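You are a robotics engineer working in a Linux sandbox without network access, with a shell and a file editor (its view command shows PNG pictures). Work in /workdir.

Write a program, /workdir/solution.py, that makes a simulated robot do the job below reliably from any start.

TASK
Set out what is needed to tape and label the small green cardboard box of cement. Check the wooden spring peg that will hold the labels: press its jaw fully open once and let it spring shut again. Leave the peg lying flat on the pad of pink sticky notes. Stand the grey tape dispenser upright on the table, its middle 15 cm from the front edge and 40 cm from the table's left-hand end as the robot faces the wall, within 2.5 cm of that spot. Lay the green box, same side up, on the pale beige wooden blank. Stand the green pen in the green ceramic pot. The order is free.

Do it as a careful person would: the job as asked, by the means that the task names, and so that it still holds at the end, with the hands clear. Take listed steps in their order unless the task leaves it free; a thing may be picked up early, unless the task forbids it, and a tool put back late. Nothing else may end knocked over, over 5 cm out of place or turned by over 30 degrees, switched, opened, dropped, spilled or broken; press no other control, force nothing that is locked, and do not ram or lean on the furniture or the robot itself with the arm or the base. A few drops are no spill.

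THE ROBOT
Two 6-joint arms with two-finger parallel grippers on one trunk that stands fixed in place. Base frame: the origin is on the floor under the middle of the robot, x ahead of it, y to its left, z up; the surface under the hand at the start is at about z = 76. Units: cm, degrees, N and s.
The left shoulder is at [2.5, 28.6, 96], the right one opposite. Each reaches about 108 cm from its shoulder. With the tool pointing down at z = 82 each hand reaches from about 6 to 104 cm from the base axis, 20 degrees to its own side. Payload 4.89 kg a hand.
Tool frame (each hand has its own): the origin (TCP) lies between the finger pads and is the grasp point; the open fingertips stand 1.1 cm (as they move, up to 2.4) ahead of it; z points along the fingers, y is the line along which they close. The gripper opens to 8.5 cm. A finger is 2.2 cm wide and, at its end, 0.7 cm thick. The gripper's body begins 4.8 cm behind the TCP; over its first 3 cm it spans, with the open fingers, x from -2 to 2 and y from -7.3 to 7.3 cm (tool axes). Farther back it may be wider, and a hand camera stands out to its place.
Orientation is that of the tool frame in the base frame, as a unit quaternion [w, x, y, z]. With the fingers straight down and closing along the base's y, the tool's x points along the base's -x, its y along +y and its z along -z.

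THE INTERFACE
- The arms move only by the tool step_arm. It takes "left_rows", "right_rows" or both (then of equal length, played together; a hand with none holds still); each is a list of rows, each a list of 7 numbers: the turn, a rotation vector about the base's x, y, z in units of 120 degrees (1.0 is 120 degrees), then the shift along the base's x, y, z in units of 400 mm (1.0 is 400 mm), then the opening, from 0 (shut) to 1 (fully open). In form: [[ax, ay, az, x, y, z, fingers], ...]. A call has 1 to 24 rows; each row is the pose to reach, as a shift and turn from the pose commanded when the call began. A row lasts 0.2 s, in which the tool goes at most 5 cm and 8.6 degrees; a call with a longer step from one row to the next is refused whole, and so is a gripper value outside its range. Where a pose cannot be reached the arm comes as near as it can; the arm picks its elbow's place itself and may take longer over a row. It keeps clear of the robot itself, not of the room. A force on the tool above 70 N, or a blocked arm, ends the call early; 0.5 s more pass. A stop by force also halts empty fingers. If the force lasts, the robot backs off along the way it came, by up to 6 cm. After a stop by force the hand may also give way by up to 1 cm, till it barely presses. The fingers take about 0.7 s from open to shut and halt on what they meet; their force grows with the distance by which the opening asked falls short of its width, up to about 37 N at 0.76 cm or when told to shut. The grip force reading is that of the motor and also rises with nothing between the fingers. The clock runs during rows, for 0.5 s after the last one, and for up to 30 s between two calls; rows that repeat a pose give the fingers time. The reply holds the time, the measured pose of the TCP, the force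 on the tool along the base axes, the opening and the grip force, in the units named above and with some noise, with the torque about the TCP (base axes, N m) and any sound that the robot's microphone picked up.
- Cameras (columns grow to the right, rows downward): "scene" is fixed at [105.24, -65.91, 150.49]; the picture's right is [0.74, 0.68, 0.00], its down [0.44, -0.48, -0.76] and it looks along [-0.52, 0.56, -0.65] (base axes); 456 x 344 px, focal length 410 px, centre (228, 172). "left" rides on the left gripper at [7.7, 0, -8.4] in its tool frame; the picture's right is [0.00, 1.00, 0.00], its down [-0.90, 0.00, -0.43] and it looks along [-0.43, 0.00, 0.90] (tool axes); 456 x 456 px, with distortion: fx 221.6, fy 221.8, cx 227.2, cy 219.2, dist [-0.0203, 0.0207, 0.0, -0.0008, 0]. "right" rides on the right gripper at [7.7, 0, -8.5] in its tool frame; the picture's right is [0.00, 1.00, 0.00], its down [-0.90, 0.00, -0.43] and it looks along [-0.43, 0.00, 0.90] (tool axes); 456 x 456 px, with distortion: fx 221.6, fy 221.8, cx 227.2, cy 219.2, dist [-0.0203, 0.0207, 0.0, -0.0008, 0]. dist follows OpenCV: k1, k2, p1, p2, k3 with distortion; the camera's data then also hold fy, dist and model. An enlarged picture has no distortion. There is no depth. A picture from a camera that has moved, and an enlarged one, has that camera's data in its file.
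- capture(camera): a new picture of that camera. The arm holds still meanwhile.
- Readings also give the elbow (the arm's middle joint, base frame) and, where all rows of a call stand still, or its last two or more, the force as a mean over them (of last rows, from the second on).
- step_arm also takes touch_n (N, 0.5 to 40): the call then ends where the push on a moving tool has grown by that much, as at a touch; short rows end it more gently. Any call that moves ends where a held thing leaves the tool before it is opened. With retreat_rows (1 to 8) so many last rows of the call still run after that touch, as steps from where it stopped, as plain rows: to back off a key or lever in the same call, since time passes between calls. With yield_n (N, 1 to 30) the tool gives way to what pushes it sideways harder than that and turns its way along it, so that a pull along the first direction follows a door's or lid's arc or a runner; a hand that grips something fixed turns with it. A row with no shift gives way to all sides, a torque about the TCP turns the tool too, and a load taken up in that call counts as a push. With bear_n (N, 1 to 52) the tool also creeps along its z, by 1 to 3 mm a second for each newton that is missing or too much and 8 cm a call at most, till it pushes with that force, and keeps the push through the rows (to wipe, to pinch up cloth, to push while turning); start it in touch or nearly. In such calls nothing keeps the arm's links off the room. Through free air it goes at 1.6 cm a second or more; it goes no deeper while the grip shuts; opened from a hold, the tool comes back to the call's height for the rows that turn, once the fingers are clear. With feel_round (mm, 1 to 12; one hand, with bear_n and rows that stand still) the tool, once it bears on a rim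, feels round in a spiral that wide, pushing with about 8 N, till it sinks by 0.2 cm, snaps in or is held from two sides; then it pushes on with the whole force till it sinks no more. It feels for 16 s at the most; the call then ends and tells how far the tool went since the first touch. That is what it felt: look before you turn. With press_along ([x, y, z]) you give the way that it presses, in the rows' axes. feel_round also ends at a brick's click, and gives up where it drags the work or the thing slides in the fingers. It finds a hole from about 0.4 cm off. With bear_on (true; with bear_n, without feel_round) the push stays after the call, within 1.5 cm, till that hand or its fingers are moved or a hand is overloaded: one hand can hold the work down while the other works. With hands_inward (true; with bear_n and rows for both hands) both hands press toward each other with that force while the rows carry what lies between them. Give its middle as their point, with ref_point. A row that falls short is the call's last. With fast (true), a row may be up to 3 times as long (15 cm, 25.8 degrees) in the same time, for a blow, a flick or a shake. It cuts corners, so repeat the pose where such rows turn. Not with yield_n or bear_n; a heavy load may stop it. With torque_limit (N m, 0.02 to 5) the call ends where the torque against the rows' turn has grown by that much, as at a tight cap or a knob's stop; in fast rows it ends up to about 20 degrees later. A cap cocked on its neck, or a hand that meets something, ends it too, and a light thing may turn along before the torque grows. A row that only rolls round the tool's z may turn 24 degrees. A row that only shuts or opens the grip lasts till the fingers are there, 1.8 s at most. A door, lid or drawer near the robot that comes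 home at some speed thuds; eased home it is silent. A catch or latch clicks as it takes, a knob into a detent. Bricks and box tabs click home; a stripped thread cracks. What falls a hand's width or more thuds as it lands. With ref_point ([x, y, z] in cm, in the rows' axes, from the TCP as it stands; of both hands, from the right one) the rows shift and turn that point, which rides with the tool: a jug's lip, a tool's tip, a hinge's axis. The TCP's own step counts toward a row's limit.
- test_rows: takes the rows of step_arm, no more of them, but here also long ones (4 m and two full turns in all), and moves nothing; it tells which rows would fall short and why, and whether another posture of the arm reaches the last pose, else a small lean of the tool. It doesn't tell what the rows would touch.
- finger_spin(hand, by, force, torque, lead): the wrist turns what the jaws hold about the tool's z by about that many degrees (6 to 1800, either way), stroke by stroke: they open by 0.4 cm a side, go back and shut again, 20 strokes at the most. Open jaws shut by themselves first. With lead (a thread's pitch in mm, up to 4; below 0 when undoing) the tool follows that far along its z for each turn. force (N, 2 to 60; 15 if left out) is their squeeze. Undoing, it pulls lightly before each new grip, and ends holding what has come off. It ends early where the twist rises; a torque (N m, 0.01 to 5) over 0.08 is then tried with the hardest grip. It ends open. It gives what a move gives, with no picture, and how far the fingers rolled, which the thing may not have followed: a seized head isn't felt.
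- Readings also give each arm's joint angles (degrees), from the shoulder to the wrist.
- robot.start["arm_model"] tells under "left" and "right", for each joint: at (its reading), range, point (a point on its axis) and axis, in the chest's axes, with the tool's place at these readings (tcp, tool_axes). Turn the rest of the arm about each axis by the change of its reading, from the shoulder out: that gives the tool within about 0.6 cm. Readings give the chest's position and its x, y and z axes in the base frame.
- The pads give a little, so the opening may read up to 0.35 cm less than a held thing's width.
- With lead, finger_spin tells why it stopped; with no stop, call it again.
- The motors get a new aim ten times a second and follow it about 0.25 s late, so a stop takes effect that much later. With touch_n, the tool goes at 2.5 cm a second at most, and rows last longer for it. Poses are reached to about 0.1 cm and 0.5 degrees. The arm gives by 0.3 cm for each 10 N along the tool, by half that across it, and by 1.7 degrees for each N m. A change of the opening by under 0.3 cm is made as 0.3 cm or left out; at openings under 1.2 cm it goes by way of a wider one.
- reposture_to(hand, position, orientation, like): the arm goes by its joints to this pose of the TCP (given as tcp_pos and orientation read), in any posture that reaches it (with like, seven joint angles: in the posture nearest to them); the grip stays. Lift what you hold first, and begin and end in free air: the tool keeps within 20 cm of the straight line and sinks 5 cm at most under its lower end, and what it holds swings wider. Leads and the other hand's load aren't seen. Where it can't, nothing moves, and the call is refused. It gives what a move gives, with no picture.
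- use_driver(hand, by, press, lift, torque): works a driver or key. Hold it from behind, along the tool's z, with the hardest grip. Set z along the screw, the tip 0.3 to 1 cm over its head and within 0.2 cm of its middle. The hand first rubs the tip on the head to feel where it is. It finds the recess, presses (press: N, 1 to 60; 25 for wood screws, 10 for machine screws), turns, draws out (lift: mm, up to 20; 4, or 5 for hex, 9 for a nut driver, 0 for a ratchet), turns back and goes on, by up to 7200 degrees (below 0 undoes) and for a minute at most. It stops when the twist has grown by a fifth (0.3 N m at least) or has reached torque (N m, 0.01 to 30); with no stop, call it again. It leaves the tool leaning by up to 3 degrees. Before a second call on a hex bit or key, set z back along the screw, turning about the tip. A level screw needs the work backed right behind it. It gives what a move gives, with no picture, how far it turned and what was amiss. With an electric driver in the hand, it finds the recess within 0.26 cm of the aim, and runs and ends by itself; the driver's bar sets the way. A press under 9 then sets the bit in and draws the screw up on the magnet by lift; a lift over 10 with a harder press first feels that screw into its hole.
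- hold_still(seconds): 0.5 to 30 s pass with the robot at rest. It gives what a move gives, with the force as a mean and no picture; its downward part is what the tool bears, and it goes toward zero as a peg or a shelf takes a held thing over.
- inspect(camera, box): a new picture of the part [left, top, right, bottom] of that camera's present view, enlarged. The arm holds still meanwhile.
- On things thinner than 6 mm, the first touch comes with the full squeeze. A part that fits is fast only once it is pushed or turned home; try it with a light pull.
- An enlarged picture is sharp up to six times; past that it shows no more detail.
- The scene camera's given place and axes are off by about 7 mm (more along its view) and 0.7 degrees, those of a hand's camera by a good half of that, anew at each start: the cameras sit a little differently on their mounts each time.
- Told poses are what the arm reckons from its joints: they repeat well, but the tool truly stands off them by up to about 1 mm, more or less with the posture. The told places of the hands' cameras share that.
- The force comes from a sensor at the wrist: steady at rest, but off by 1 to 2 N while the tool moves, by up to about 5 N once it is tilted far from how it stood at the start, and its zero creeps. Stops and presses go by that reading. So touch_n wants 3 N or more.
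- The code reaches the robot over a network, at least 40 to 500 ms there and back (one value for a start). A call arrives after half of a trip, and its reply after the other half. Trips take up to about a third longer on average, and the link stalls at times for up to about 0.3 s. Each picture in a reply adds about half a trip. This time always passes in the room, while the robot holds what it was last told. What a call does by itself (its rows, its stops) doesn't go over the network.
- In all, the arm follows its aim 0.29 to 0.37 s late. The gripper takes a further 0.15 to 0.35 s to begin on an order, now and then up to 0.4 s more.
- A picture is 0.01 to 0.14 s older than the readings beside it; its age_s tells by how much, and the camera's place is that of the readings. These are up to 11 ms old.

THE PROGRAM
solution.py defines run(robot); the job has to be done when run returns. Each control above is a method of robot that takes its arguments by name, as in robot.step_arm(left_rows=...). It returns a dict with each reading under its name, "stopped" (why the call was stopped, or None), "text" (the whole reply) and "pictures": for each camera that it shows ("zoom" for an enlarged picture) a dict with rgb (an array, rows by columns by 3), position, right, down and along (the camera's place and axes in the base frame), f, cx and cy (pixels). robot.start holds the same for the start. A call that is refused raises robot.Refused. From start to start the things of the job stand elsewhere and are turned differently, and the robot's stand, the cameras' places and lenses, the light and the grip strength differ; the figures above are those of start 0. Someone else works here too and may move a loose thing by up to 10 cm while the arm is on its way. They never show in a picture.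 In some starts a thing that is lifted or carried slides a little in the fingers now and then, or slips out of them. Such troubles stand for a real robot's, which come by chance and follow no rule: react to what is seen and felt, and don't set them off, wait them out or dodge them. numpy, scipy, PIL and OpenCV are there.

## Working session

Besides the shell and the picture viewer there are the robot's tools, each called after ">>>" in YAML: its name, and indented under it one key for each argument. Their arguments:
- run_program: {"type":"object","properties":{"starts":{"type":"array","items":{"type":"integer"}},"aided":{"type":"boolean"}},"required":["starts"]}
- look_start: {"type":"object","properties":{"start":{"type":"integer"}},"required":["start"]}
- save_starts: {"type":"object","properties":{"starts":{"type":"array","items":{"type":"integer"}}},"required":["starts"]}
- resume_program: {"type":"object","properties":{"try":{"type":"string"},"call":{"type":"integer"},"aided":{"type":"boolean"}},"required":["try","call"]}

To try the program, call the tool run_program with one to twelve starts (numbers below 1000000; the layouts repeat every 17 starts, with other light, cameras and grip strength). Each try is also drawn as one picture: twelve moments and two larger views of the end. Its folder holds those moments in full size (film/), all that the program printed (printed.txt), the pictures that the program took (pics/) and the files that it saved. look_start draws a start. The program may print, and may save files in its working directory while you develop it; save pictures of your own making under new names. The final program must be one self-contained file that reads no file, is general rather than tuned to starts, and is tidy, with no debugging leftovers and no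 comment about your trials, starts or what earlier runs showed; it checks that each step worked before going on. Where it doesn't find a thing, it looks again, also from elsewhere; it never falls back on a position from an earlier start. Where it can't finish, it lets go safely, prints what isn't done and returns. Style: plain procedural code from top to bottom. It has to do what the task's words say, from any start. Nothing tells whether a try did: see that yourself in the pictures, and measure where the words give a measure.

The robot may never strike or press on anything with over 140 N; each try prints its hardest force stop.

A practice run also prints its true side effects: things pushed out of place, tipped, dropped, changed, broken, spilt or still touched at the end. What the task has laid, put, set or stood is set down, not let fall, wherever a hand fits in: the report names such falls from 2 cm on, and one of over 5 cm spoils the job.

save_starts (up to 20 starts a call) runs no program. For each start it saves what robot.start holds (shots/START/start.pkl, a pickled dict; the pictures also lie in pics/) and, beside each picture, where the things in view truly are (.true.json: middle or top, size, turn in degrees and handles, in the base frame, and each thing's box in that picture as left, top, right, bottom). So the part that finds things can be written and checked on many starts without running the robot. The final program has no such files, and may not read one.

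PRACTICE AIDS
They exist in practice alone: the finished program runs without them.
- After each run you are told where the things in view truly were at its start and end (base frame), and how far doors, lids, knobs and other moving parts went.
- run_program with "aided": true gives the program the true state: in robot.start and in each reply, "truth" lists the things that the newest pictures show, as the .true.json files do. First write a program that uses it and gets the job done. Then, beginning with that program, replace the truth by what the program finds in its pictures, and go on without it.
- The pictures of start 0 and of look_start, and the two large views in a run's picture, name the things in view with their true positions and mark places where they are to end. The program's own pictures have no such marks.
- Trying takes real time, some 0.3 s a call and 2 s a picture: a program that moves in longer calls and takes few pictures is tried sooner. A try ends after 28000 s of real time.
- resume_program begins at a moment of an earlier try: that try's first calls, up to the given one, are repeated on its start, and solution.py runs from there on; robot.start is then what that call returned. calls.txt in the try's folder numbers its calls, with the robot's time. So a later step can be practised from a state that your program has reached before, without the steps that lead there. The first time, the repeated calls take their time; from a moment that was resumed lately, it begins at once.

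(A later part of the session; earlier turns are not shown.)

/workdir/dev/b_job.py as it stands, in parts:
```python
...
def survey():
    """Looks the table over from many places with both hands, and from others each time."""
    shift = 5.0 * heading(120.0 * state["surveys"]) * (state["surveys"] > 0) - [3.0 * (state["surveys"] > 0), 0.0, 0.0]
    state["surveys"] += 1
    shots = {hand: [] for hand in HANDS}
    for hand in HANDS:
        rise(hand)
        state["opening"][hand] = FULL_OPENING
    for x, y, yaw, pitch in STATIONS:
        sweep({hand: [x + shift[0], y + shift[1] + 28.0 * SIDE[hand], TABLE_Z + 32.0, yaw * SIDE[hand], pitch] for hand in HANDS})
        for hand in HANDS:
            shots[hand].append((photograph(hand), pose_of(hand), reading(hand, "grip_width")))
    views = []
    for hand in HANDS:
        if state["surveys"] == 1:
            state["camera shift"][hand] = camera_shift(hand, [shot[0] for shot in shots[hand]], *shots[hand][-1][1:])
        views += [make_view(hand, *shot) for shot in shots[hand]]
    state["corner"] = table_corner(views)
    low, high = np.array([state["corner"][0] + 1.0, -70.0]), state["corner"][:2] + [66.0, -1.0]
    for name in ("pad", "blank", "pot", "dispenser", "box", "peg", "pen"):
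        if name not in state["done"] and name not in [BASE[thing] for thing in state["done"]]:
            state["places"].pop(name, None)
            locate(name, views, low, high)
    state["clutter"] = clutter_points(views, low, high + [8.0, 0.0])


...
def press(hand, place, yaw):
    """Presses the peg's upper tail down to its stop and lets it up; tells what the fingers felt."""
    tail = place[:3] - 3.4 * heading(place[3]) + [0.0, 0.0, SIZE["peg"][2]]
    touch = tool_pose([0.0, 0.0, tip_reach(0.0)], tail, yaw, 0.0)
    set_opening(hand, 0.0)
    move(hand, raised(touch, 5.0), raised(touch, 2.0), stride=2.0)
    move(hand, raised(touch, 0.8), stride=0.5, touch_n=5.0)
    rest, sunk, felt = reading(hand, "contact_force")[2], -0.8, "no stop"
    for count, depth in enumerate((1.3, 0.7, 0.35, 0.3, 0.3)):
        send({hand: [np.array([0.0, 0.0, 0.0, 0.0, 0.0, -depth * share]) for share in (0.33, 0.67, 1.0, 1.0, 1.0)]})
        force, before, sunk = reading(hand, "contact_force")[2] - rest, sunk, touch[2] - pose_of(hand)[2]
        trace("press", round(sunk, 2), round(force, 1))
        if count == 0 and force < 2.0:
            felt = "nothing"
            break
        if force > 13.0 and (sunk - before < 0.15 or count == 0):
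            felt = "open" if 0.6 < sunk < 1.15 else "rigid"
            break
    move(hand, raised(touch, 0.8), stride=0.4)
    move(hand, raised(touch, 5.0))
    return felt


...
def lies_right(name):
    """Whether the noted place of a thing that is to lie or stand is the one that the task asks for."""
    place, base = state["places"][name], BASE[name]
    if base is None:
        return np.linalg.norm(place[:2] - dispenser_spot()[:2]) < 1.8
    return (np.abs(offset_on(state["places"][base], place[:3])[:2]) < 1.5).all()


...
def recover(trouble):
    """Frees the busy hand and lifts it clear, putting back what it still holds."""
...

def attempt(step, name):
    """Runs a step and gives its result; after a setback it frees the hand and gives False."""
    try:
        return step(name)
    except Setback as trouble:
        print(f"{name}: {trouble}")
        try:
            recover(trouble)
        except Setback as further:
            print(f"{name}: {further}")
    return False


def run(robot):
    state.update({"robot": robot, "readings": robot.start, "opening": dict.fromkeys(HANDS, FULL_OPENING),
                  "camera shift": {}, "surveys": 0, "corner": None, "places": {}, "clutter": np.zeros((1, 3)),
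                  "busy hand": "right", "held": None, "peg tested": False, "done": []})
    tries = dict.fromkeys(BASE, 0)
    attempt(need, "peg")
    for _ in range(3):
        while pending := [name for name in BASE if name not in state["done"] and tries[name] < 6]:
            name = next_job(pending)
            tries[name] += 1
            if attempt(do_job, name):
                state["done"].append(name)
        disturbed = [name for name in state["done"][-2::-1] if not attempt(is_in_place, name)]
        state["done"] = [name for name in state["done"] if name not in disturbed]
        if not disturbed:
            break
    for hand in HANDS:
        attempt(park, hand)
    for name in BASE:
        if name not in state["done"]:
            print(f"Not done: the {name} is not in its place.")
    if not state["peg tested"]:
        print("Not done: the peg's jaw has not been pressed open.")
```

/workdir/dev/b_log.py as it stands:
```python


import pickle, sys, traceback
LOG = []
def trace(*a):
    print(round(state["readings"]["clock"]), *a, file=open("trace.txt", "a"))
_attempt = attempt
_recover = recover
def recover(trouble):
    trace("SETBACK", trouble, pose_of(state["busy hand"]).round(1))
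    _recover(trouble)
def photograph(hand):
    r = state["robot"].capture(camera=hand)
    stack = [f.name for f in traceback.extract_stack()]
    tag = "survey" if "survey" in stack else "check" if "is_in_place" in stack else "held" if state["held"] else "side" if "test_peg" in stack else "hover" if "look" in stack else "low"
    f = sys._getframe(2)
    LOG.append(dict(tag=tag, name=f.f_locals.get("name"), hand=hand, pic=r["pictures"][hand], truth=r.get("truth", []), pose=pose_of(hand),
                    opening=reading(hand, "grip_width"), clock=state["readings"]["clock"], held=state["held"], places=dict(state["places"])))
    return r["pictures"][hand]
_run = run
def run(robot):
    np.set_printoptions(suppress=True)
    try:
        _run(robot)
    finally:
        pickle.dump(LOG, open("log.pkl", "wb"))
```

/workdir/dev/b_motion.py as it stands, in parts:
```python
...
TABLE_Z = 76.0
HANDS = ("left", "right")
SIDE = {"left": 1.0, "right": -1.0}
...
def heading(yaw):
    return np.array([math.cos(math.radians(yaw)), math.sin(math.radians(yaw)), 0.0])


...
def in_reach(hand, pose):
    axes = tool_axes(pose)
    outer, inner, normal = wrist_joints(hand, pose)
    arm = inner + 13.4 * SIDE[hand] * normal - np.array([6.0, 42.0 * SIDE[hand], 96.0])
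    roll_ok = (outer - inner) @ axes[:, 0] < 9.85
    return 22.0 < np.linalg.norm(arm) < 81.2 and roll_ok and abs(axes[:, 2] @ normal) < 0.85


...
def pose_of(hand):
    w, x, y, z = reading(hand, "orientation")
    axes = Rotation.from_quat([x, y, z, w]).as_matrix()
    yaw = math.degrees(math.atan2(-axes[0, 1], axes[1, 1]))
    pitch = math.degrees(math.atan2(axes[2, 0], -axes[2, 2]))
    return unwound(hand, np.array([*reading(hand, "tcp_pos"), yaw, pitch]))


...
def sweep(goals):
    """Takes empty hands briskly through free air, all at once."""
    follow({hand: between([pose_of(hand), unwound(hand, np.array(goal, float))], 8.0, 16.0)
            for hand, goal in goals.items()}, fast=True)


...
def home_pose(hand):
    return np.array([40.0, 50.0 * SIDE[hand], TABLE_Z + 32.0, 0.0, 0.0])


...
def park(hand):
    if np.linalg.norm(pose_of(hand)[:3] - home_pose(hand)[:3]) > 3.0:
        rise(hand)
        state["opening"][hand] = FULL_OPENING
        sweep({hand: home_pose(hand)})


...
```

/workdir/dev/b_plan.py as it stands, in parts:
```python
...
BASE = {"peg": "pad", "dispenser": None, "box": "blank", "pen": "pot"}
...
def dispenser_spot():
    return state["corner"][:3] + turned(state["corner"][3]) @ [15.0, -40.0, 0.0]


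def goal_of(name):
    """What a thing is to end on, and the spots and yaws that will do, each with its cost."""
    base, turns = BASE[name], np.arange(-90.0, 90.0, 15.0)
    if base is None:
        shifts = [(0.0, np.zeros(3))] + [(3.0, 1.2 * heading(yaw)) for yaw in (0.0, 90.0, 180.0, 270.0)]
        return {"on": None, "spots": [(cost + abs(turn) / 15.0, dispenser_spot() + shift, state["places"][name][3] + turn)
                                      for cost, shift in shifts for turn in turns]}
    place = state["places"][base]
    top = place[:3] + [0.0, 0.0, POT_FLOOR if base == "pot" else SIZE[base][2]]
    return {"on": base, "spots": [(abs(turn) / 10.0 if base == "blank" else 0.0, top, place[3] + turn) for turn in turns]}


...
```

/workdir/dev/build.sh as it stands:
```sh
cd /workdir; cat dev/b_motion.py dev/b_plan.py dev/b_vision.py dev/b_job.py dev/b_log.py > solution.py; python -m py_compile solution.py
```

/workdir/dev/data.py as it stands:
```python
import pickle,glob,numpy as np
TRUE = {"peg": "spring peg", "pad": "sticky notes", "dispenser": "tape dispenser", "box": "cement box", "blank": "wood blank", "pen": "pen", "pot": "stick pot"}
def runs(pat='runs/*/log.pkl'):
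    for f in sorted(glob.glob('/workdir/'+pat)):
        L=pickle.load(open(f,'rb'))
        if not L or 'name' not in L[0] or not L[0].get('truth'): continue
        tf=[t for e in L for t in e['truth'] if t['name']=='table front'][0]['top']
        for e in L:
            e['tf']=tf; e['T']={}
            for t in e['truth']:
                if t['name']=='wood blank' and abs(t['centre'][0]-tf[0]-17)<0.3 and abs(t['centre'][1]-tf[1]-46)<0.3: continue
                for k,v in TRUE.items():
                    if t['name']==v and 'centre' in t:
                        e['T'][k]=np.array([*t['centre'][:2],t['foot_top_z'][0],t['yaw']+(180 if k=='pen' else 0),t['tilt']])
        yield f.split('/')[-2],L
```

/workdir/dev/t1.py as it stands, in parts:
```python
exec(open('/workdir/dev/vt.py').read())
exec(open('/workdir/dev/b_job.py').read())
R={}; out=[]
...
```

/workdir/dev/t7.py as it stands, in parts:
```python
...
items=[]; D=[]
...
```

View /workdir/runs/011_start66/film.png

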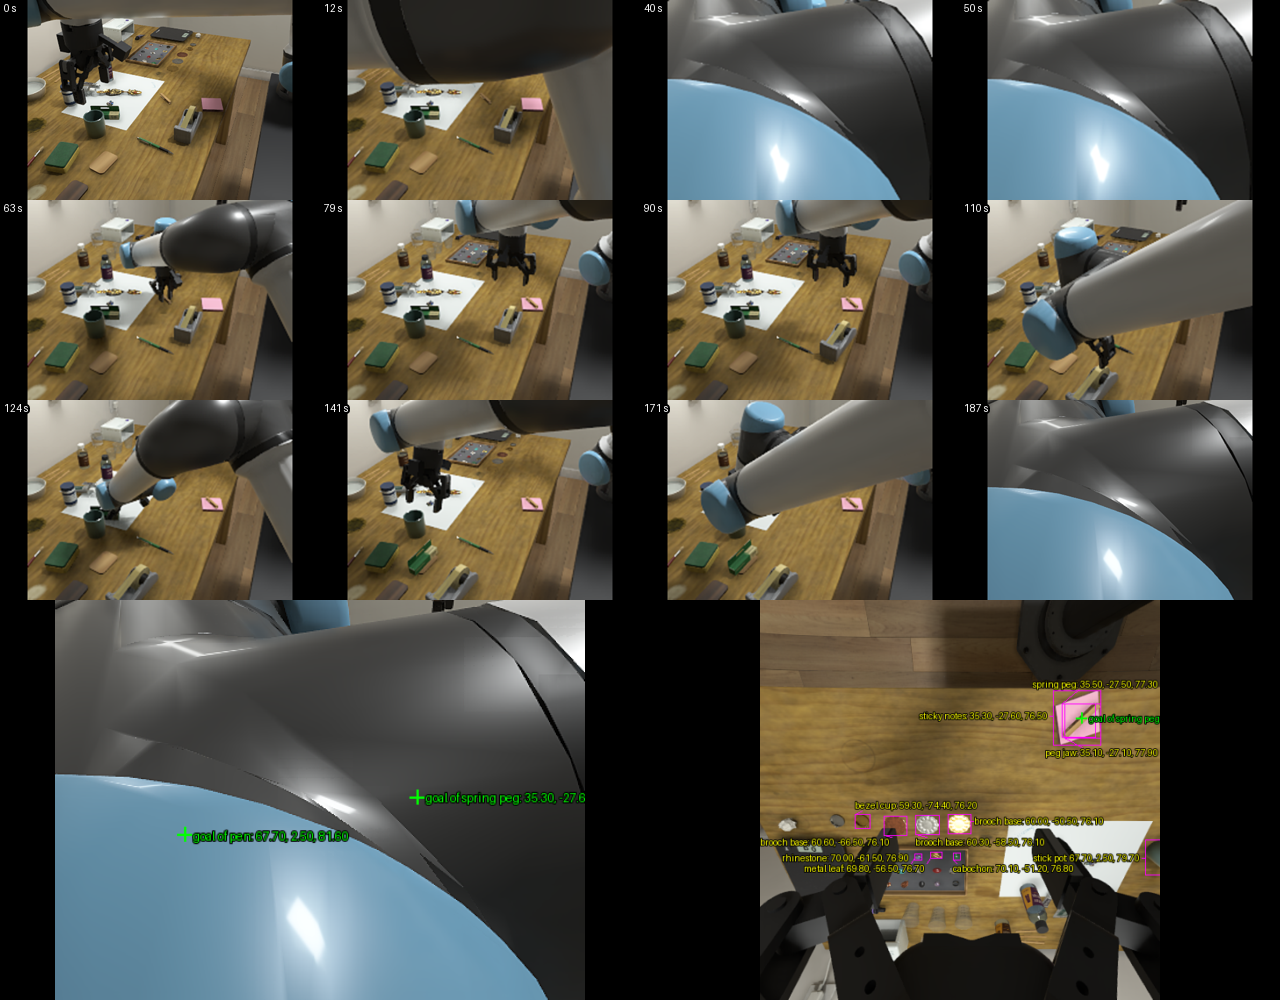

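```bash
cd /workdir; cat runs/*/printed.txt | grep -v '^ *$' | cut -c1-60 | grep -E '^(peg|pen|box|dispenser):' | sort | uniq -c | sort -rn | head -20
cat > dev/judge.py <<'E'
import sys; sys.path.insert(0,'/workdir/dev')
from data import *
np.set_printoptions(precision=1,suppress=True,linewidth=200)
for name,L in runs(sys.argv[1]+'/log.pkl'):
    T={}; moves=[]
    for e in L:
        for k,t in e['T'].items():
            if k in T and np.linalg.norm(t[:2]-T[k][:2])>1.0 and k in('pad','blank','pot'): moves.append(f'{k} moved {np.linalg.norm(t[:2]-T[k][:2]):.1f} at {e["clock"]:.0f}')
        T.update(e['T'])
    tf=L[0]['tf']; d=lambda a,b:np.linalg.norm(T[a][:2]-T[b][:2])
    print(name,'peg %.1f z%.1f tilt %d'%(d('peg','pad'),T['peg'][2],T['peg'][4]),'| disp',T['dispenser'][:2]-[tf[0]+2,tf[1]+40],'tilt %d'%T['dispenser'][4],'| box %.1f z%.1f tilt %d'%(d('box','blank'),T['box'][2],T['box'][4]),'| pen %.1f tilt %d'%(d('pen','pot'),T['pen'][4]),moves)
E
python dev/judge.py 'runs/0[01][0-9]*'
```

```text
     10 pen: the pen could not be found
      5 peg: the fingers met something on the way down
      4 dispenser: it slipped out of the fingers
      3 box: the blank is not where it was
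      2 pen: the fingers closed to 0.0 cm
      2 pen: it slipped out of the fingers
      2 peg: the left arm fell short of its aim
      2 dispenser: the fingers met something on the way down
      2 dispenser: it met something on the way down
      1 pen: there is no way to carry it
      1 peg: the peg is not where it was
006_start1 peg 0.1 z77.0 tilt 0 | disp [0.  0.1] tilt 0 | box 0.1 z76.6 tilt 0 | pen 1.5 tilt 57 []
007_start19 peg 0.1 z77.0 tilt 0 | disp [0. 0.] tilt 0 | box 0.1 z76.6 tilt 1 | pen 1.5 tilt 55 []
007_start20 peg 0.1 z77.0 tilt 0 | disp [0. 0.] tilt 0 | box 23.2 z76.0 tilt 0 | pen 14.4 tilt 0 []
007_start21 peg 0.0 z77.0 tilt 0 | disp [ 0.  -0.1] tilt 0 | box 24.8 z76.0 tilt 0 | pen 8.8 tilt 0 []
007_start24 peg 0.0 z77.0 tilt 0 | disp [0. 0.] tilt 0 | box 0.0 z76.6 tilt 0 | pen 1.3 tilt 54 []
007_start26 peg 0.1 z77.0 tilt 0 | disp [0.  0.1] tilt 0 | box 0.1 z76.6 tilt 1 | pen 17.3 tilt 0 []
007_start28 peg 0.0 z77.0 tilt 0 | disp [0.1 0. ] tilt 0 | box 0.1 z76.6 tilt 0 | pen 1.4 tilt 60 []
007_start30 peg 0.0 z77.0 tilt 0 | disp [0. 0.] tilt 0 | box 0.0 z76.6 tilt 0 | pen 1.5 tilt 58 []
007_start32 peg 0.1 z77.0 tilt 0 | disp [0. 0.] tilt 0 | box 0.1 z76.6 tilt 0 | pen 1.3 tilt 55 []
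008_start38 peg 0.3 z77.0 tilt 0 | disp [-0.1 -0.2] tilt 0 | box 0.4 z76.6 tilt 0 | pen 1.4 tilt 57 []
009_start34 peg 0.1 z77.0 tilt 0 | disp [ 0.3 -0.1] tilt 0 | box 0.0 z76.6 tilt 0 | pen 1.6 tilt 58 []
009_start39 peg 0.1 z77.0 tilt 0 | disp [ 0.1 -0.2] tilt 0 | box 0.7 z76.6 tilt 0 | pen 1.3 tilt 55 []
009_start40 peg 0.1 z77.0 tilt 0 | disp [ 0.3 -0.1] tilt 0 | box 0.3 z76.6 tilt 0 | pen 1.4 tilt 54 []
009_start42 peg 0.2 z77.0 tilt 0 | disp [ 0.4 -0.3] tilt 0 | box 0.6 z76.6 tilt 0 | pen 1.3 tilt 58 []
009_start44 peg 0.1 z77.0 tilt 0 | disp [0.5 0.4] tilt 0 | box 0.3 z76.6 tilt 0 | pen 1.3 tilt 110 []
009_start46 peg 0.4 z77.0 tilt 0 | disp [1.4 0. ] tilt 0 | box 0.2 z76.6 tilt 0 | pen 1.6 tilt 94 []
009_start48 peg 0.3 z77.0 tilt 0 | disp [ 0.2 -0.3] tilt 0 | box 0.3 z76.6 tilt 0 | pen 1.4 tilt 55 []
009_start50 peg 0.2 z77.0 tilt 0 | disp [0.4 0.1] tilt 0 | box 0.5 z76.6 tilt 0 | pen 1.3 tilt 70 []
011_start52 peg 0.3 z77.0 tilt 0 | disp [0.  0.1] tilt 0 | box 0.4 z76.6 tilt 0 | pen 1.3 tilt 65 []
011_start54 peg 0.2 z77.0 tilt 0 | disp [ 0.1 -0.3] tilt 0 | box 0.3 z76.6 tilt 0 | pen 1.3 tilt 54 []
011_start56 peg 0.1 z77.0 tilt 0 | disp [ 0.2 -0.5] tilt 0 | box 0.1 z76.6 tilt 0 | pen 1.4 tilt 118 []
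011_start58 peg 0.3 z77.0 tilt 0 | disp [-0.1 -0.6] tilt 0 | box 0.1 z76.6 tilt 0 | pen 1.4 tilt 54 []
011_start60 peg 0.1 z77.0 tilt 0 | disp [0.3 0. ] tilt 0 | box 0.1 z76.6 tilt 0 | pen 1.4 tilt 55 []
011_start62 peg 0.1 z77.0 tilt 0 | disp [-0.2  0.3] tilt 0 | box 0.1 z76.6 tilt 0 | pen 1.5 tilt 55 []
011_start63 peg 0.2 z77.0 tilt 0 | disp [-0.1  0.8] tilt 0 | box 0.4 z76.6 tilt 0 | pen 1.3 tilt 71 []
011_start66 peg 0.2 z77.0 tilt 0 | disp [-0.2 -0.5] tilt 0 | box 0.3 z76.6 tilt 0 | pen 1.3 tilt 76 []
```

```bash
cd /workdir; python - <<'E'
m=open('dev/b_motion.py').read()
m=m.replace('''    return 22.0 < np.linalg.norm(arm) < 81.2 and roll_ok and abs(axes[:, 2] @ normal) < 0.85
''','''    own_side = min(pose[1] * SIDE[hand], outer[1] * SIDE[hand]) > -38.0
    return 22.0 < np.linalg.norm(arm) < 81.2 and roll_ok and own_side and abs(axes[:, 2] @ normal) < 0.85
''')
m=m.replace("np.array([40.0, 50.0 * SIDE[hand], TABLE_Z + 32.0, 0.0, 0.0])","np.array([38.0, 58.0 * SIDE[hand], TABLE_Z + 32.0, 0.0, 0.0])")
m+='''

def withdraw(poses):
    """Takes both hands clear of the work and back to the given poses."""
    for hand in HANDS:
        park(hand)
    sweep(poses)
'''
open('dev/b_motion.py','w').write(m)
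p=open('dev/b_plan.py').read()
p=p.replace("(3.0, 1.2 * heading(yaw))","(3.0, heading(yaw))")
open('dev/b_plan.py','w').write(p)
j=open('dev/b_job.py').read()
j=j.replace('''        if count == 0 and force < 2.0:''','''        if force < 2.0:''')
j=j.replace('''"open" if 0.6 < sunk < 1.15 else "rigid"''','''"open" if sunk > 0.6 else "rigid"''')
j=j.replace("dispenser_spot()[:2]) < 1.8","dispenser_spot()[:2]) < 1.6")
j=j.replace('''    for hand in HANDS:
        attempt(park, hand)
''','''    attempt(withdraw, rest)
''')
j=j.replace('''    tries = dict.fromkeys(BASE, 0)
''','''    rest = {hand: pose_of(hand) for hand in HANDS}
    tries = dict.fromkeys(BASE, 0)
''')
j=j.replace('''def attempt(step, name):
    """Runs a step and gives its result; after a setback it frees the hand and gives False."""
    try:
        return step(name)
    except Setback as trouble:
        print(f"{name}: {trouble}")
        try:
            recover(trouble)
        except Setback as further:
            print(f"{name}: {further}")
    return False
''','''def attempt(step, subject):
    """Runs a step and gives its result; after a setback it frees the hand and gives False."""
    try:
        return step(subject)
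    except Setback as trouble:
        print(f"Setback: {trouble}.")
        try:
            recover(trouble)
        except Setback as further:
            print(f"Setback: {further}.")
    return False
''')
open('dev/b_job.py','w').write(j)
E
grep -n "Setback(\|Slip(" dev/b_*.py
```

```text
dev/b_job.py:60:        raise Setback(f"the {name} is not where it was")
dev/b_job.py:98:    raise Setback(f"the {' and the '.join(missing)} could not be found")
dev/b_job.py:146:            raise Setback("the peg is out of reach")
dev/b_job.py:160:    raise Setback("its jaw did not open")
dev/b_job.py:173:            raise Setback("it is out of reach")
dev/b_job.py:188:        raise Setback("it does not stay in one place")
dev/b_job.py:190:        raise Setback("the fingers met something on the way down")
dev/b_job.py:194:        raise Setback(f"the fingers closed to {width:.1f} cm")
dev/b_job.py:215:        raise Setback("its goal is out of reach")
dev/b_job.py:236:    raise Setback(f"the {base} does not stay in one place")
dev/b_job.py:247:        raise Setback("it met something on the way into the pot")
dev/b_job.py:288:        raise Setback("its place is out of reach")
dev/b_motion.py:21:class Setback(Exception):
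dev/b_motion.py:25:class Slip(Setback):
dev/b_motion.py:119:        raise Setback(f"a move was refused: {refusal}")
dev/b_motion.py:122:        raise Slip("it slipped out of the fingers")
dev/b_motion.py:124:        raise Setback(stop)
dev/b_motion.py:145:            raise Setback(f"the {hand} arm fell short of its aim")
```

```bash
cd /workdir; python - <<'E'
j=open('dev/b_job.py').read()
j=j.replace('def attempt(step, subject):','def attempt(step, name):').replace('return step(subject)','return step(name)')
j=j.replace('print(f"Setback: {trouble}.")','print(f"{name}: {trouble}")').replace('print(f"Setback: {further}.")','print(f"{name}: {further}")')
j=j.replace('''    attempt(withdraw, rest)
''','''    try:
        for hand in HANDS:
            park(hand)
        sweep(rest)
    except Setback as trouble:
        print(f"Drawing the hands back: {trouble}")
''')
open('dev/b_job.py','w').write(j)
m=open('dev/b_motion.py').read()
m=m[:m.index('\n\ndef withdraw(')]
open('dev/b_motion.py','w').write(m)
E
sh dev/build.sh; tail -5 dev/b_motion.py
```

```text
        sweep({hand: aloft(hand, pose)})
    if np.abs(unwound(hand, pose) - pose_of(hand)).max() > 0.3:
        move(hand, pose)
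    if reading(hand, "grip_width") < FULL_OPENING - 0.3:
        set_opening(hand, FULL_OPENING)
```

>>> run_program:
  starts: [70,81,87,98,72,74,76,78,82,84]
  aided: true

```text
start 70: the program ran to its end; ended at 285 s after 147 calls; force stops 0; side effects: none; picture: runs/012_start70/film.png
truly, at the start (base frame, cm): peg jaw middle [64.5, -29.8, 76.9], turned to -0.0 degrees (shut 0.0, open 14.0); spring peg middle [63.9, -30.1, 76.3], turned 25.0 degrees; sticky notes middle [50.5, -14.3, 76.5], turned -128.0 degrees; tape dispenser middle [55.9, 10.8, 79.6], turned -90.0 degrees; table front top [53.0, -5.0, 76.0], turned -90.0 degrees; pen middle [62.0, 22.0, 76.5], turned -90.0 degrees; stick pot middle [81.7, 17.8, 79.7], turned -175.0 degrees; cement box middle [85.6, 8.6, 78.3], turned 23.0 degrees; wood blank middle [81.3, 41.8, 76.3], turned 1.0 degrees; wood blank middle [70.0, 41.0, 76.3], turned -94.0 degrees; sponge middle [80.0, 32.0, 77.6]; glue brush middle [88.5, 38.0, 76.5], turned -82.0 degrees; polishing cloth middle [76.0, 64.0, 76.1], its own corners [[68.2, 70.3, 76.1], [69.6, 56.5, 76.1], [83.4, 58.1, 76.1], [81.8, 71.8, 76.1]], 96% lying open; spoon brooch middle [82.7, -6.8, 77.0], turned -90.0 degrees; paper sheet middle [83.0, -5.2, 76.0], its own corners [[69.1, 12.5, 76.0], [69.1, -23.0, 76.0], [97.0, -23.0, 76.0], [97.0, 12.5, 76.0]], 100% lying open; cement box flap middle [80.7, 6.6, 77.2], turned to -0.0 degrees (shut 0.0, open 150.0)
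truly, at the end (base frame, cm): peg jaw middle [51.2, -13.9, 77.9], turned to -0.0 degrees (shut 0.0, open 14.0); spring peg middle [50.6, -14.2, 77.3], turned 22.0 degrees; sticky notes middle [50.5, -14.3, 76.5], turned -128.0 degrees; tape dispenser middle [54.9, 34.5, 79.6], turned -89.0 degrees; table front top [53.0, -5.0, 76.0], turned -90.0 degrees; stick pot middle [81.6, 17.9, 79.7], turned -174.0 degrees; cement box middle [80.0, 41.4, 78.9], turned -1.0 degrees; wood blank middle [81.7, 41.8, 76.3], turned 1.0 degrees; wood blank middle [70.0, 41.0, 76.3], turned -94.0 degrees; cement box flap middle [74.8, 41.5, 77.7], turned to 0.0 degrees (shut 0.0, open 150.0); sponge middle [80.0, 32.0, 77.6]; glue brush middle [88.5, 38.0, 76.5], turned -82.0 degrees; spoon brooch middle [82.7, -6.8, 77.0], turned -90.0 degrees; paper sheet middle [83.0, -5.2, 76.0], its own corners [[69.1, 12.5, 76.0], [69.1, -23.0, 76.0], [97.0, -23.0, 76.0], [97.0, 12.5, 76.0]], 100% lying open; crystal cluster middle [82.4, 1.0, 76.5], turned -90.0 degrees; epoxy resin bottle cap middle [93.2, -14.8, 87.1], turned -88.0 degrees
truly, parts that move: peg jaw turns from 0 (shut) to 14 (open) degrees: -0 at the start, -0 to 14 on the way, -0 at the end; cement box flap turns from 0 (shut) to 150 (open) degrees: -0 at the start, -0 to -0 on the way, 0 at the end
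dispenser: it slipped out of the fingers
pen: the fingers closed to 0.0 cm

start 81: the program ran to its end; ended at 202 s after 143 calls; force stops 0; side effects: none; picture: runs/012_start81/film.png
truly, at the start (base frame, cm): peg jaw middle [58.0, -18.8, 76.9], turned to -0.0 degrees (shut 0.0, open 14.0); sticky notes middle [62.5, -37.0, 76.5], turned -73.0 degrees; tape dispenser middle [56.7, -3.1, 79.6], turned -90.0 degrees; table front top [53.0, -20.0, 76.0], turned -90.0 degrees; pen middle [62.0, 7.0, 76.5], turned -90.0 degrees; stick pot middle [76.4, 5.0, 79.7], turned -174.0 degrees; cement box middle [86.8, -9.2, 78.3], turned -83.0 degrees; wood blank middle [63.6, 36.2, 76.3], turned 155.0 degrees; wood blank middle [70.0, 26.0, 76.3], turned -94.0 degrees; sponge middle [80.0, 17.0, 77.6]; glue brush middle [88.5, 23.0, 76.5], turned -82.0 degrees; polishing cloth middle [76.0, 49.0, 76.1], its own corners [[68.2, 55.3, 76.1], [69.6, 41.5, 76.1], [83.4, 43.1, 76.1], [81.8, 56.8, 76.1]], 96% lying open; crystal cluster middle [82.4, -14.0, 76.5], turned -90.0 degrees; spoon brooch middle [82.7, -21.8, 77.0], turned -90.0 degrees; paper sheet middle [83.0, -20.2, 76.0], its own corners [[69.1, -2.4, 76.0], [69.1, -38.0, 76.0], [97.0, -38.0, 76.0], [97.0, -2.4, 76.0]], 100% lying open
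truly, at the end (base frame, cm): peg jaw middle [61.8, -36.9, 77.9], turned to -0.0 degrees (shut 0.0, open 14.0); spring peg middle [62.5, -36.9, 77.3], turned -179.0 degrees; sticky notes middle [62.5, -37.0, 76.5], turned -73.0 degrees; tape dispenser middle [55.3, 19.5, 79.6], turned -91.0 degrees; table front top [53.0, -20.0, 76.0], turned -90.0 degrees; pen middle [76.5, 3.7, 82.4], turned -81.0 degrees; stick pot middle [76.4, 5.1, 79.7], turned -174.0 degrees; cement box middle [63.5, 36.2, 78.9], turned -24.0 degrees; wood blank middle [63.6, 36.2, 76.3], turned 155.0 degrees; wood blank middle [70.0, 26.0, 76.3], turned -94.0 degrees; sponge middle [80.0, 17.0, 77.6]; glue brush middle [88.5, 23.0, 76.5], turned -82.0 degrees; polishing cloth middle [76.0, 49.0, 76.1], its own corners [[68.2, 55.3, 76.1], [69.6, 41.5, 76.1], [83.4, 43.1, 76.1], [81.8, 56.8, 76.1]], 96% lying open; crystal cluster middle [82.4, -14.0, 76.5], turned -90.0 degrees; spoon brooch middle [82.7, -21.8, 77.0], turned -90.0 degrees; paper sheet middle [83.0, -20.2, 76.0], its own corners [[69.1, -2.4, 76.0], [69.1, -38.0, 76.0], [97.0, -38.0, 76.0], [97.0, -2.4, 76.0]], 100% lying open
truly, parts that move: peg jaw turns from 0 (shut) to 14 (open) degrees: -0 at the start, -0 to 14 on the way, -0 at the end; cement box flap turns from 0 (shut) to 150 (open) degrees: -0 at the start, -0 to -0 on the way, 0 at the end; dial turns from 0 (shut) to 355 (open) degrees: 0 at the start, 0 to 0 on the way, 0 at the end
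pen: it slipped out of the fingers

start 87: the program ran to its end; ended at 185 s after 121 calls; force stops 0; side effects: none; picture: runs/012_start87/film.png
truly, at the start (base frame, cm): peg jaw middle [64.5, -29.8, 76.9], turned to -0.0 degrees (shut 0.0, open 14.0); spring peg middle [63.9, -30.1, 76.3], turned 25.0 degrees; sticky notes middle [50.5, -14.3, 76.5], turned -128.0 degrees; tape dispenser middle [55.9, 10.8, 79.6], turned -90.0 degrees; table front top [53.0, -5.0, 76.0], turned -90.0 degrees; pen middle [62.0, 22.0, 76.5], turned -90.0 degrees; stick pot middle [81.7, 17.8, 79.7], turned -175.0 degrees; cement box middle [85.6, 8.6, 78.3], turned 23.0 degrees; wood blank middle [81.3, 41.8, 76.3], turned 1.0 degrees; brooch base middle [70.0, -35.5, 76.1], turned -90.0 degrees; epoxy resin bottle cap middle [93.2, -14.8, 87.1], turned -88.0 degrees; wood blank middle [70.0, 41.0, 76.3], turned -94.0 degrees; cabochon middle [80.1, -36.2, 76.8], turned -162.0 degrees; brooch base middle [70.3, -43.5, 76.1], turned -77.0 degrees; spoon brooch middle [82.7, -6.8, 77.0], turned -90.0 degrees; paper sheet middle [83.0, -5.2, 76.0], its own corners [[69.1, 12.5, 76.0], [69.1, -23.0, 76.0], [97.0, -23.0, 76.0], [97.0, 12.5, 76.0]], 100% lying open
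truly, at the end (base frame, cm): peg jaw middle [51.2, -13.8, 77.9], turned to -0.0 degrees (shut 0.0, open 14.0); spring peg middle [50.6, -14.1, 77.3], turned 23.0 degrees; sticky notes middle [50.5, -14.3, 76.5], turned -128.0 degrees; tape dispenser middle [54.9, 34.0, 79.6], turned -90.0 degrees; table front top [53.0, -5.0, 76.0], turned -90.0 degrees; pen middle [82.1, 16.4, 82.4], turned -75.0 degrees; stick pot middle [81.7, 17.7, 79.7], turned -176.0 degrees; cement box middle [81.2, 41.4, 78.9], turned 0.0 degrees; wood blank middle [81.3, 41.8, 76.3], turned 1.0 degrees; brooch base middle [70.0, -35.5, 76.1], turned -90.0 degrees; epoxy resin bottle cap middle [93.2, -14.8, 87.1], turned -88.0 degrees; wood blank middle [70.0, 41.0, 76.3], turned -94.0 degrees; cabochon middle [80.1, -36.2, 76.8], turned -162.0 degrees; brooch base middle [70.3, -43.5, 76.1], turned -77.0 degrees; spoon brooch middle [82.7, -6.8, 77.0], turned -90.0 degrees; paper sheet middle [83.0, -5.2, 76.0], its own corners [[69.1, 12.5, 76.0], [69.1, -23.0, 76.0], [97.0, -23.0, 76.0], [97.0, 12.5, 76.0]], 100% lying open
truly, parts that move: peg jaw turns from 0 (shut) to 14 (open) degrees: -0 at the start, -0 to 14 on the way, -0 at the end; cement box flap turns from 0 (shut) to 150 (open) degrees: -0 at the start, -0 to -0 on the way, -0 at the end; dial turns from 0 (shut) to 355 (open) degrees: 0 at the start, 0 to 0 on the way, 0 at the end

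start 98: the program ran to its end; ended at 185 s after 124 calls; force stops 0; side effects: none; picture: runs/012_start98/film.png
truly, at the start (base frame, cm): peg jaw middle [58.0, -18.8, 76.9], turned to -0.0 degrees (shut 0.0, open 14.0); spring peg middle [58.6, -18.7, 76.3], turned -168.0 degrees; sticky notes middle [62.5, -37.0, 76.5], turned -73.0 degrees; tape dispenser middle [56.7, -3.1, 79.6], turned -90.0 degrees; table front top [53.0, -20.0, 76.0], turned -90.0 degrees; pen middle [62.0, 7.0, 76.5], turned -90.0 degrees; stick pot middle [76.4, 5.0, 79.7], turned -174.0 degrees; cement box middle [86.8, -9.2, 78.3], turned -83.0 degrees; wood blank middle [63.6, 36.2, 76.3], turned 155.0 degrees; wood blank middle [70.0, 26.0, 76.3], turned -94.0 degrees; epoxy resin bottle cap middle [93.1, -29.8, 87.1], turned -88.0 degrees; spoon brooch middle [82.7, -21.8, 77.0], turned -90.0 degrees; brooch base middle [70.0, -50.5, 76.1], turned -90.0 degrees; paper sheet middle [83.0, -20.2, 76.0], its own corners [[69.1, -2.5, 76.0], [69.1, -38.0, 76.0], [97.0, -38.0, 76.0], [97.0, -2.5, 76.0]], 100% lying open
truly, at the end (base frame, cm): peg jaw middle [61.9, -36.9, 77.9], turned to -0.0 degrees (shut 0.0, open 14.0); spring peg middle [62.5, -36.9, 77.3], turned -177.0 degrees; sticky notes middle [62.5, -37.0, 76.5], turned -73.0 degrees; tape dispenser middle [54.9, 19.7, 79.6], turned -90.0 degrees; table front top [53.0, -20.0, 76.0], turned -90.0 degrees; pen middle [76.5, 3.6, 82.4], turned -82.0 degrees; stick pot middle [76.4, 5.1, 79.7], turned -174.0 degrees; cement box middle [63.4, 36.2, 78.9], turned -24.0 degrees; wood blank middle [63.6, 36.2, 76.3], turned 155.0 degrees; wood blank middle [70.0, 26.0, 76.3], turned -94.0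 degrees; epoxy resin bottle cap middle [93.1, -29.8, 87.1], turned -88.0 degrees; spoon brooch middle [82.7, -21.8, 77.0], turned -90.0 degrees; brooch base middle [70.0, -50.5, 76.1], turned -90.0 degrees; paper sheet middle [83.0, -20.2, 76.0], its own corners [[69.1, -2.5, 76.0], [69.1, -38.0, 76.0], [97.0, -38.0, 76.0], [97.0, -2.5, 76.0]], 100% lying open
truly, parts that move: peg jaw turns from 0 (shut) to 14 (open) degrees: -0 at the start, -0 to 14 on the way, -0 at the end; cement box flap turns from 0 (shut) to 150 (open) degrees: -0 at the start, -0 to -0 on the way, -0 at the end; dial turns from 0 (shut) to 355 (open) degrees: 0 at the start, 0 to 0 on the way, 0 at the end

start 72: the program ran to its end; ended at 213 s after 133 calls; force stops 0; side effects: none; picture: runs/012_start72/film.png
truly, at the start (base frame, cm): peg jaw middle [64.0, -38.2, 76.9], turned to -0.0 degrees (shut 0.0, open 14.0); spring peg middle [63.9, -37.6, 76.3], turned -82.0 degrees; sticky notes middle [47.7, -30.9, 76.5], turned -153.0 degrees; tape dispenser middle [54.3, -11.5, 79.6], turned -90.0 degrees; table front top [53.0, -20.0, 76.0], turned -90.0 degrees; pen middle [59.3, 4.2, 76.5], turned -92.0 degrees; stick pot middle [68.0, 2.9, 79.7], turned 87.0 degrees; cement box middle [87.2, -2.8, 78.3], turned -56.0 degrees; wood blank middle [70.0, 15.0, 76.3], turned -87.0 degrees; wood blank middle [70.0, 26.0, 76.3], turned -94.0 degrees; sponge middle [80.0, 17.0, 77.6]
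truly, at the end (base frame, cm): peg jaw middle [47.8, -31.7, 77.9], turned to -0.0 degrees (shut 0.0, open 14.0); sticky notes middle [47.7, -30.9, 76.5], turned -153.0 degrees; tape dispenser middle [55.0, 20.0, 79.6], turned -101.0 degrees; table front top [53.0, -20.0, 76.0], turned -90.0 degrees; pen middle [67.9, 4.2, 82.3], turned -72.0 degrees; stick pot middle [68.1, 2.9, 79.7], turned 88.0 degrees; cement box middle [69.8, 15.0, 78.9], turned -88.0 degrees; wood blank middle [70.0, 15.0, 76.3], turned -87.0 degrees; cement box flap middle [69.6, 20.3, 77.7], turned to -0.0 degrees (shut 0.0, open 150.0); wood blank middle [70.0, 26.0, 76.3], turned -94.0 degrees; sponge middle [80.0, 17.0, 77.6]
truly, parts that move: peg jaw turns from 0 (shut) to 14 (open) degrees: -0 at the start, -0 to 14 on the way, -0 at the end; cement box flap turns from 0 (shut) to 150 (open) degrees: -0 at the start, -0 to -0 on the way, -0 at the end

start 74: the program ran to its end; ended at 205 s after 132 calls; force stops 0; side effects: none; picture: runs/012_start74/film.png
truly, at the start (base frame, cm): peg jaw middle [64.2, -21.1, 76.9], turned to -0.0 degrees (shut 0.0, open 14.0); spring peg middle [63.7, -20.7, 76.3], turned -37.0 degrees; sticky notes middle [63.7, -31.2, 76.5], turned -162.0 degrees; tape dispenser middle [56.4, 4.9, 79.6], turned -90.0 degrees; table front top [53.0, -10.0, 76.0], turned -90.0 degrees; pen middle [62.0, 17.0, 76.5], turned -90.0 degrees; stick pot middle [79.4, 15.5, 79.7], turned 16.0 degrees; cement box middle [86.5, 1.4, 78.3], turned -91.0 degrees; wood blank middle [67.9, 18.7, 76.3], turned 78.0 degrees; wood blank middle [70.0, 36.0, 76.3], turned -94.0 degrees; sponge middle [80.0, 27.0, 77.6]; glue brush middle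 [88.5, 33.0, 76.5], turned -82.0 degrees
truly, at the end (base frame, cm): peg jaw middle [64.3, -31.6, 77.9], turned to -0.0 degrees (shut 0.0, open 14.0); spring peg middle [63.8, -31.4, 77.3], turned -26.0 degrees; sticky notes middle [63.7, -31.2, 76.5], turned -162.0 degrees; tape dispenser middle [55.0, 29.2, 79.6], turned -90.0 degrees; table front top [53.0, -10.0, 76.0], turned -90.0 degrees; pen middle [80.5, 14.5, 82.3], turned -31.0 degrees; stick pot middle [79.4, 15.5, 79.7], turned 16.0 degrees; cement box middle [67.6, 18.4, 78.9], turned -101.0 degrees; wood blank middle [67.9, 18.7, 76.3], turned 78.0 degrees; cement box flap middle [68.6, 23.6, 77.7], turned to -0.0 degrees (shut 0.0, open 150.0); wood blank middle [70.0, 36.0, 76.3], turned -94.0 degrees; sponge middle [80.0, 27.0, 77.6]; glue brush middle [88.5, 33.0, 76.5], turned -82.0 degrees
truly, parts that move: peg jaw turns from 0 (shut) to 14 (open) degrees: -0 at the start, -0 to 14 on the way, -0 at the end; cement box flap turns from 0 (shut) to 150 (open) degrees: -0 at the start, -0 to -0 on the way, -0 at the end
peg: the fingers closed to 0.0 cm

start 76: the program ran to its end; ended at 184 s after 120 calls; force stops 0; side effects: none; picture: runs/012_start76/film.png
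truly, at the start (base frame, cm): peg jaw middle [62.3, -22.8, 76.9], turned to -0.0 degrees (shut 0.0, open 14.0); spring peg middle [62.9, -22.9, 76.3], turned 174.0 degrees; sticky notes middle [61.7, -36.0, 76.5], turned 180.0 degrees; tape dispenser middle [57.8, 1.1, 79.6], turned -90.0 degrees; table front top [53.0, -10.0, 76.0], turned -90.0 degrees; pen middle [65.1, 13.7, 76.5], turned -161.0 degrees; stick pot middle [84.6, 15.8, 79.7], turned 170.0 degrees; cement box middle [79.6, 5.8, 78.3], turned 38.0 degrees; wood blank middle [68.0, 45.9, 76.3], turned -175.0 degrees; wood blank middle [70.0, 36.0, 76.3], turned -94.0 degrees; sponge middle [80.0, 27.0, 77.6]; glue brush middle [88.5, 33.0, 76.5], turned -82.0 degrees; spoon brooch middle [82.7, -11.8, 77.0], turned -90.0 degrees; polishing cloth middle [76.0, 59.0, 76.1], its own corners [[68.2, 65.3, 76.1], [69.6, 51.5, 76.1], [83.4, 53.1, 76.1], [81.8, 66.8, 76.1]], 96% lying open; paper sheet middle [83.0, -10.2, 76.0], its own corners [[69.1, 7.5, 76.0], [69.1, -28.0, 76.0], [97.0, -28.0, 76.0], [97.0, 7.5, 76.0]], 100% lying open; crystal cluster middle [82.4, -4.0, 76.5], turned -90.0 degrees
truly, at the end (base frame, cm): peg jaw middle [61.2, -36.0, 77.9], turned to -0.0 degrees (shut 0.0, open 14.0); spring peg middle [61.8, -36.0, 77.3], turned 179.0 degrees; sticky notes middle [61.7, -36.0, 76.5], turned 180.0 degrees; tape dispenser middle [55.3, 28.3, 79.6], turned -90.0 degrees; table front top [53.0, -10.0, 76.0], turned -90.0 degrees; pen middle [85.9, 15.8, 82.3], turned -172.0 degrees; stick pot middle [84.6, 15.8, 79.7], turned 169.0 degrees; cement box middle [68.0, 45.5, 78.9], turned 3.0 degrees; wood blank middle [68.0, 45.9, 76.3], turned -174.0 degrees; wood blank middle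 [70.0, 36.0, 76.3], turned -94.0 degrees; sponge middle [80.0, 27.0, 77.6]; glue brush middle [88.5, 33.0, 76.5], turned -82.0 degrees; spoon brooch middle [82.7, -11.8, 77.0], turned -90.0 degrees; polishing cloth middle [76.0, 59.0, 76.1], its own corners [[68.2, 65.3, 76.1], [69.6, 51.5, 76.1], [83.4, 53.1, 76.1], [81.8, 66.8, 76.1]], 96% lying open; paper sheet middle [83.0, -10.2, 76.0], its own corners [[69.1, 7.5, 76.0], [69.1, -28.0, 76.0], [97.0, -28.0, 76.0], [97.0, 7.5, 76.0]], 100% lying open; crystal cluster middle [82.4, -4.0, 76.5], turned -90.0 degrees
truly, parts that move: peg jaw turns from 0 (shut) to 14 (open) degrees: -0 at the start, -0 to 14 on the way, -0 at the end; cement box flap turns from 0 (shut) to 150 (open) degrees: -0 at the start, -0 to -0 on the way, -0 at the end; dial turns from 0 (shut) to 355 (open) degrees: 0 at the start, 0 to 0 on the way, 0 at the end

start 78: the program ran to its end; ended at 185 s after 123 calls; force stops 0; side effects: none; picture: runs/012_start78/film.png
truly, at the start (base frame, cm): peg jaw middle [64.6, -31.9, 76.9], turned to -0.0 degrees (shut 0.0, open 14.0); spring peg middle [65.2, -31.6, 76.3], turned -158.0 degrees; sticky notes middle [45.6, -15.2, 76.5], turned -119.0 degrees; tape dispenser middle [40.1, 1.9, 79.6], turned -90.0 degrees; table front top [43.0, -10.0, 76.0], turned -90.0 degrees; pen middle [47.9, 19.4, 76.5], turned 173.0 degrees; stick pot middle [64.9, 15.9, 79.7], turned 83.0 degrees; cement box middle [76.0, 6.9, 78.3], turned -19.0 degrees; wood blank middle [69.9, 40.4, 76.3], turned -21.0 degrees; epoxy resin bottle cap middle [83.1, -19.8, 87.1], turned -88.0 degrees; spoon brooch middle [72.7, -11.8, 77.0], turned -90.0 degrees; paper sheet middle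 [73.0, -10.2, 76.0], its own corners [[59.1, 7.5, 76.0], [59.1, -28.0, 76.0], [87.0, -28.0, 76.0], [87.0, 7.5, 76.0]], 100% lying open; crystal cluster middle [72.4, -4.0, 76.5], turned -90.0 degrees; wood blank middle [60.0, 36.0, 76.3], turned -94.0 degrees; sponge middle [70.0, 27.0, 77.6]; epoxy resin bottle middle [83.1, -19.8, 81.8], turned -88.0 degrees
truly, at the end (base frame, cm): peg jaw middle [45.0, -15.2, 77.9], turned to -0.0 degrees (shut 0.0, open 14.0); spring peg middle [45.6, -15.0, 77.3], turned -165.0 degrees; sticky notes middle [45.6, -15.2, 76.5], turned -119.0 degrees; tape dispenser middle [44.9, 29.8, 79.6], turned -91.0 degrees; table front top [43.0, -10.0, 76.0], turned -90.0 degrees; pen middle [66.1, 16.0, 82.3], turned -171.0 degrees; stick pot middle [64.9, 15.9, 79.7], turned 84.0 degrees; cement box middle [70.0, 40.6, 78.9], turned -19.0 degrees; wood blank middle [69.9, 40.4, 76.3], turned -21.0 degrees; epoxy resin bottle cap middle [83.1, -19.8, 87.1], turned -88.0 degrees; spoon brooch middle [72.7, -11.8, 77.0], turned -90.0 degrees; paper sheet middle [73.0, -10.2, 76.0], its own corners [[59.1, 7.5, 76.0], [59.1, -28.0, 76.0], [87.0, -28.0, 76.0], [87.0, 7.5, 76.0]], 100% lying open; crystal cluster middle [72.4, -4.0, 76.5], turned -90.0 degrees; wood blank middle [60.0, 36.0, 76.3], turned -94.0 degrees; sponge middle [70.0, 27.0, 77.6]; epoxy resin bottle middle [83.1, -19.8, 81.8], turned -88.0 degrees
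truly, parts that move: peg jaw turns from 0 (shut) to 14 (open) degrees: -0 at the start, -0 to 14 on the way, -0 at the end; cement box flap turns from 0 (shut) to 150 (open) degrees: -0 at the start, -0 to -0 on the way, -0 at the end

start 82: the program ran to its end; ended at 186 s after 132 calls; force stops 0; side effects: none; picture: runs/012_start82/film.png
truly, at the start (base frame, cm): peg jaw middle [61.9, -20.6, 76.9], turned to -0.0 degrees (shut 0.0, open 14.0); spring peg middle [61.8, -21.2, 76.3], turned 81.0 degrees; sticky notes middle [57.5, -31.5, 76.5], turned -58.0 degrees; tape dispenser middle [54.8, -4.5, 79.6], turned -90.0 degrees; table front top [48.0, -15.0, 76.0], turned -90.0 degrees; pen middle [57.0, 12.0, 76.5], turned -90.0 degrees; stick pot middle [71.7, 7.3, 79.7], turned -135.0 degrees; cement box middle [81.9, 2.5, 78.3], turned 84.0 degrees; wood blank middle [63.0, 20.7, 76.3], turned 111.0 degrees; wood blank middle [65.0, 31.0, 76.3], turned -94.0 degrees; sponge middle [75.0, 22.0, 77.6]; polishing cloth middle [71.0, 54.0, 76.1], its own corners [[63.2, 60.3, 76.1], [64.6, 46.5, 76.1], [78.4, 48.1, 76.1], [76.8, 61.8, 76.1]], 96% lying open; glue brush middle [83.5, 28.0, 76.5], turned -82.0 degrees; pliers middle [84.7, 51.8, 76.8], turned -85.0 degrees; magnifying glass middle [94.0, 33.0, 76.9], turned -86.0 degrees
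truly, at the end (base frame, cm): peg jaw middle [57.9, -30.8, 77.9], turned to -0.0 degrees (shut 0.0, open 14.0); spring peg middle [57.7, -31.4, 77.3], turned 77.0 degrees; sticky notes middle [57.5, -31.5, 76.5], turned -58.0 degrees; tape dispenser middle [50.1, 24.6, 79.6], turned -90.0 degrees; table front top [48.0, -15.0, 76.0], turned -90.0 degrees; pen middle [72.0, 6.0, 82.3], turned -77.0 degrees; stick pot middle [71.8, 7.5, 79.7], turned -135.0 degrees; cement box middle [63.3, 20.6, 78.9], turned 110.0 degrees; wood blank middle [63.0, 20.7, 76.3], turned 111.0 degrees; wood blank middle [65.0, 31.0, 76.3], turned -94.0 degrees; sponge middle [75.0, 22.0, 77.6]; cement box flap middle [65.1, 15.7, 77.7], turned to -0.0 degrees (shut 0.0, open 150.0); polishing cloth middle [71.0, 54.0, 76.1], its own corners [[63.2, 60.3, 76.1], [64.6, 46.5, 76.1], [78.4, 48.1, 76.1], [76.8, 61.8, 76.1]], 96% lying open; glue brush middle [83.5, 28.0, 76.5], turned -82.0 degrees; pliers middle [84.7, 51.8, 76.8], turned -85.0 degrees; magnifying glass middle [94.0, 33.0, 76.9], turned -86.0 degrees
truly, parts that move: peg jaw turns from 0 (shut) to 14 (open) degrees: -0 at the start, -0 to 14 on the way, -0 at the end; cement box flap turns from 0 (shut) to 150 (open) degrees: -0 at the start, -0 to -0 on the way, -0 at the end
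dispenser: it slipped out of the fingers

start 84: the program ran to its end; ended at 258 s after 176 calls; force stops 0; side effects: none; picture: runs/012_start84/film.png
truly, at the start (base frame, cm): peg jaw middle [54.2, -14.9, 76.9], turned to -0.0 degrees (shut 0.0, open 14.0); spring peg middle [54.1, -15.5, 76.3], turned 83.0 degrees; sticky notes middle [44.3, -18.9, 76.5], turned 179.0 degrees; tape dispenser middle [44.3, 8.1, 79.6], turned -90.0 degrees; table front top [43.0, -10.0, 76.0], turned -90.0 degrees; pen middle [50.8, 13.9, 76.5], turned 94.0 degrees; stick pot middle [67.4, 15.4, 79.7], turned 91.0 degrees; cement box middle [62.2, 6.2, 78.3], turned 25.0 degrees; wood blank middle [60.0, 25.0, 76.3], turned -87.0 degrees; wood blank middle [60.0, 36.0, 76.3], turned -94.0 degrees; sponge middle [70.0, 27.0, 77.6]; glue brush middle [78.5, 33.0, 76.5], turned -82.0 degrees; epoxy resin bottle cap middle [83.1, -19.8, 87.1], turned -88.0 degrees; polishing cloth middle [66.0, 59.0, 76.1], its own corners [[58.2, 65.3, 76.1], [59.6, 51.5, 76.1], [73.4, 53.1, 76.1], [71.8, 66.8, 76.1]], 96% lying open; pliers middle [79.8, 56.8, 76.8], turned -85.0 degrees; spoon brooch middle [72.7, -11.8, 77.0], turned -90.0 degrees
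truly, at the end (base frame, cm): peg jaw middle [44.5, -18.3, 77.9], turned to -0.0 degrees (shut 0.0, open 14.0); sticky notes middle [44.3, -18.9, 76.5], turned 179.0 degrees; tape dispenser middle [45.0, 29.4, 79.6], turned -91.0 degrees; table front top [43.0, -10.0, 76.0], turned -90.0 degrees; pen middle [68.5, 14.7, 82.3], turned 137.0 degrees; stick pot middle [67.4, 15.4, 79.7], turned 92.0 degrees; cement box middle [59.9, 25.0, 78.9], turned 92.0 degrees; wood blank middle [60.0, 25.0, 76.3], turned -87.0 degrees; wood blank middle [60.0, 36.0, 76.3], turned -94.0 degrees; sponge middle [70.0, 27.0, 77.6]; glue brush middle [78.5, 33.0, 76.5], turned -82.0 degrees; polishing cloth middle [66.0, 59.0, 76.1], its own corners [[58.2, 65.3, 76.1], [59.6, 51.5, 76.1], [73.4, 53.1, 76.1], [71.8, 66.8, 76.1]], 96% lying open; epoxy resin bottle cap middle [83.1, -19.8, 87.1], turned -88.0 degrees; cement box flap middle [60.1, 19.8, 77.7], turned to -0.0 degrees (shut 0.0, open 150.0); pliers middle [79.8, 56.8, 76.8], turned -85.0 degrees; spoon brooch middle [72.7, -11.8, 77.0], turned -90.0 degrees
truly, parts that move: peg jaw turns from 0 (shut) to 14 (open) degrees: -0 at the start, -0 to 14 on the way, -0 at the end; cement box flap turns from 0 (shut) to 150 (open) degrees: -0 at the start, -0 to -0 on the way, -0 at the end
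peg: the peg is not where it was
```

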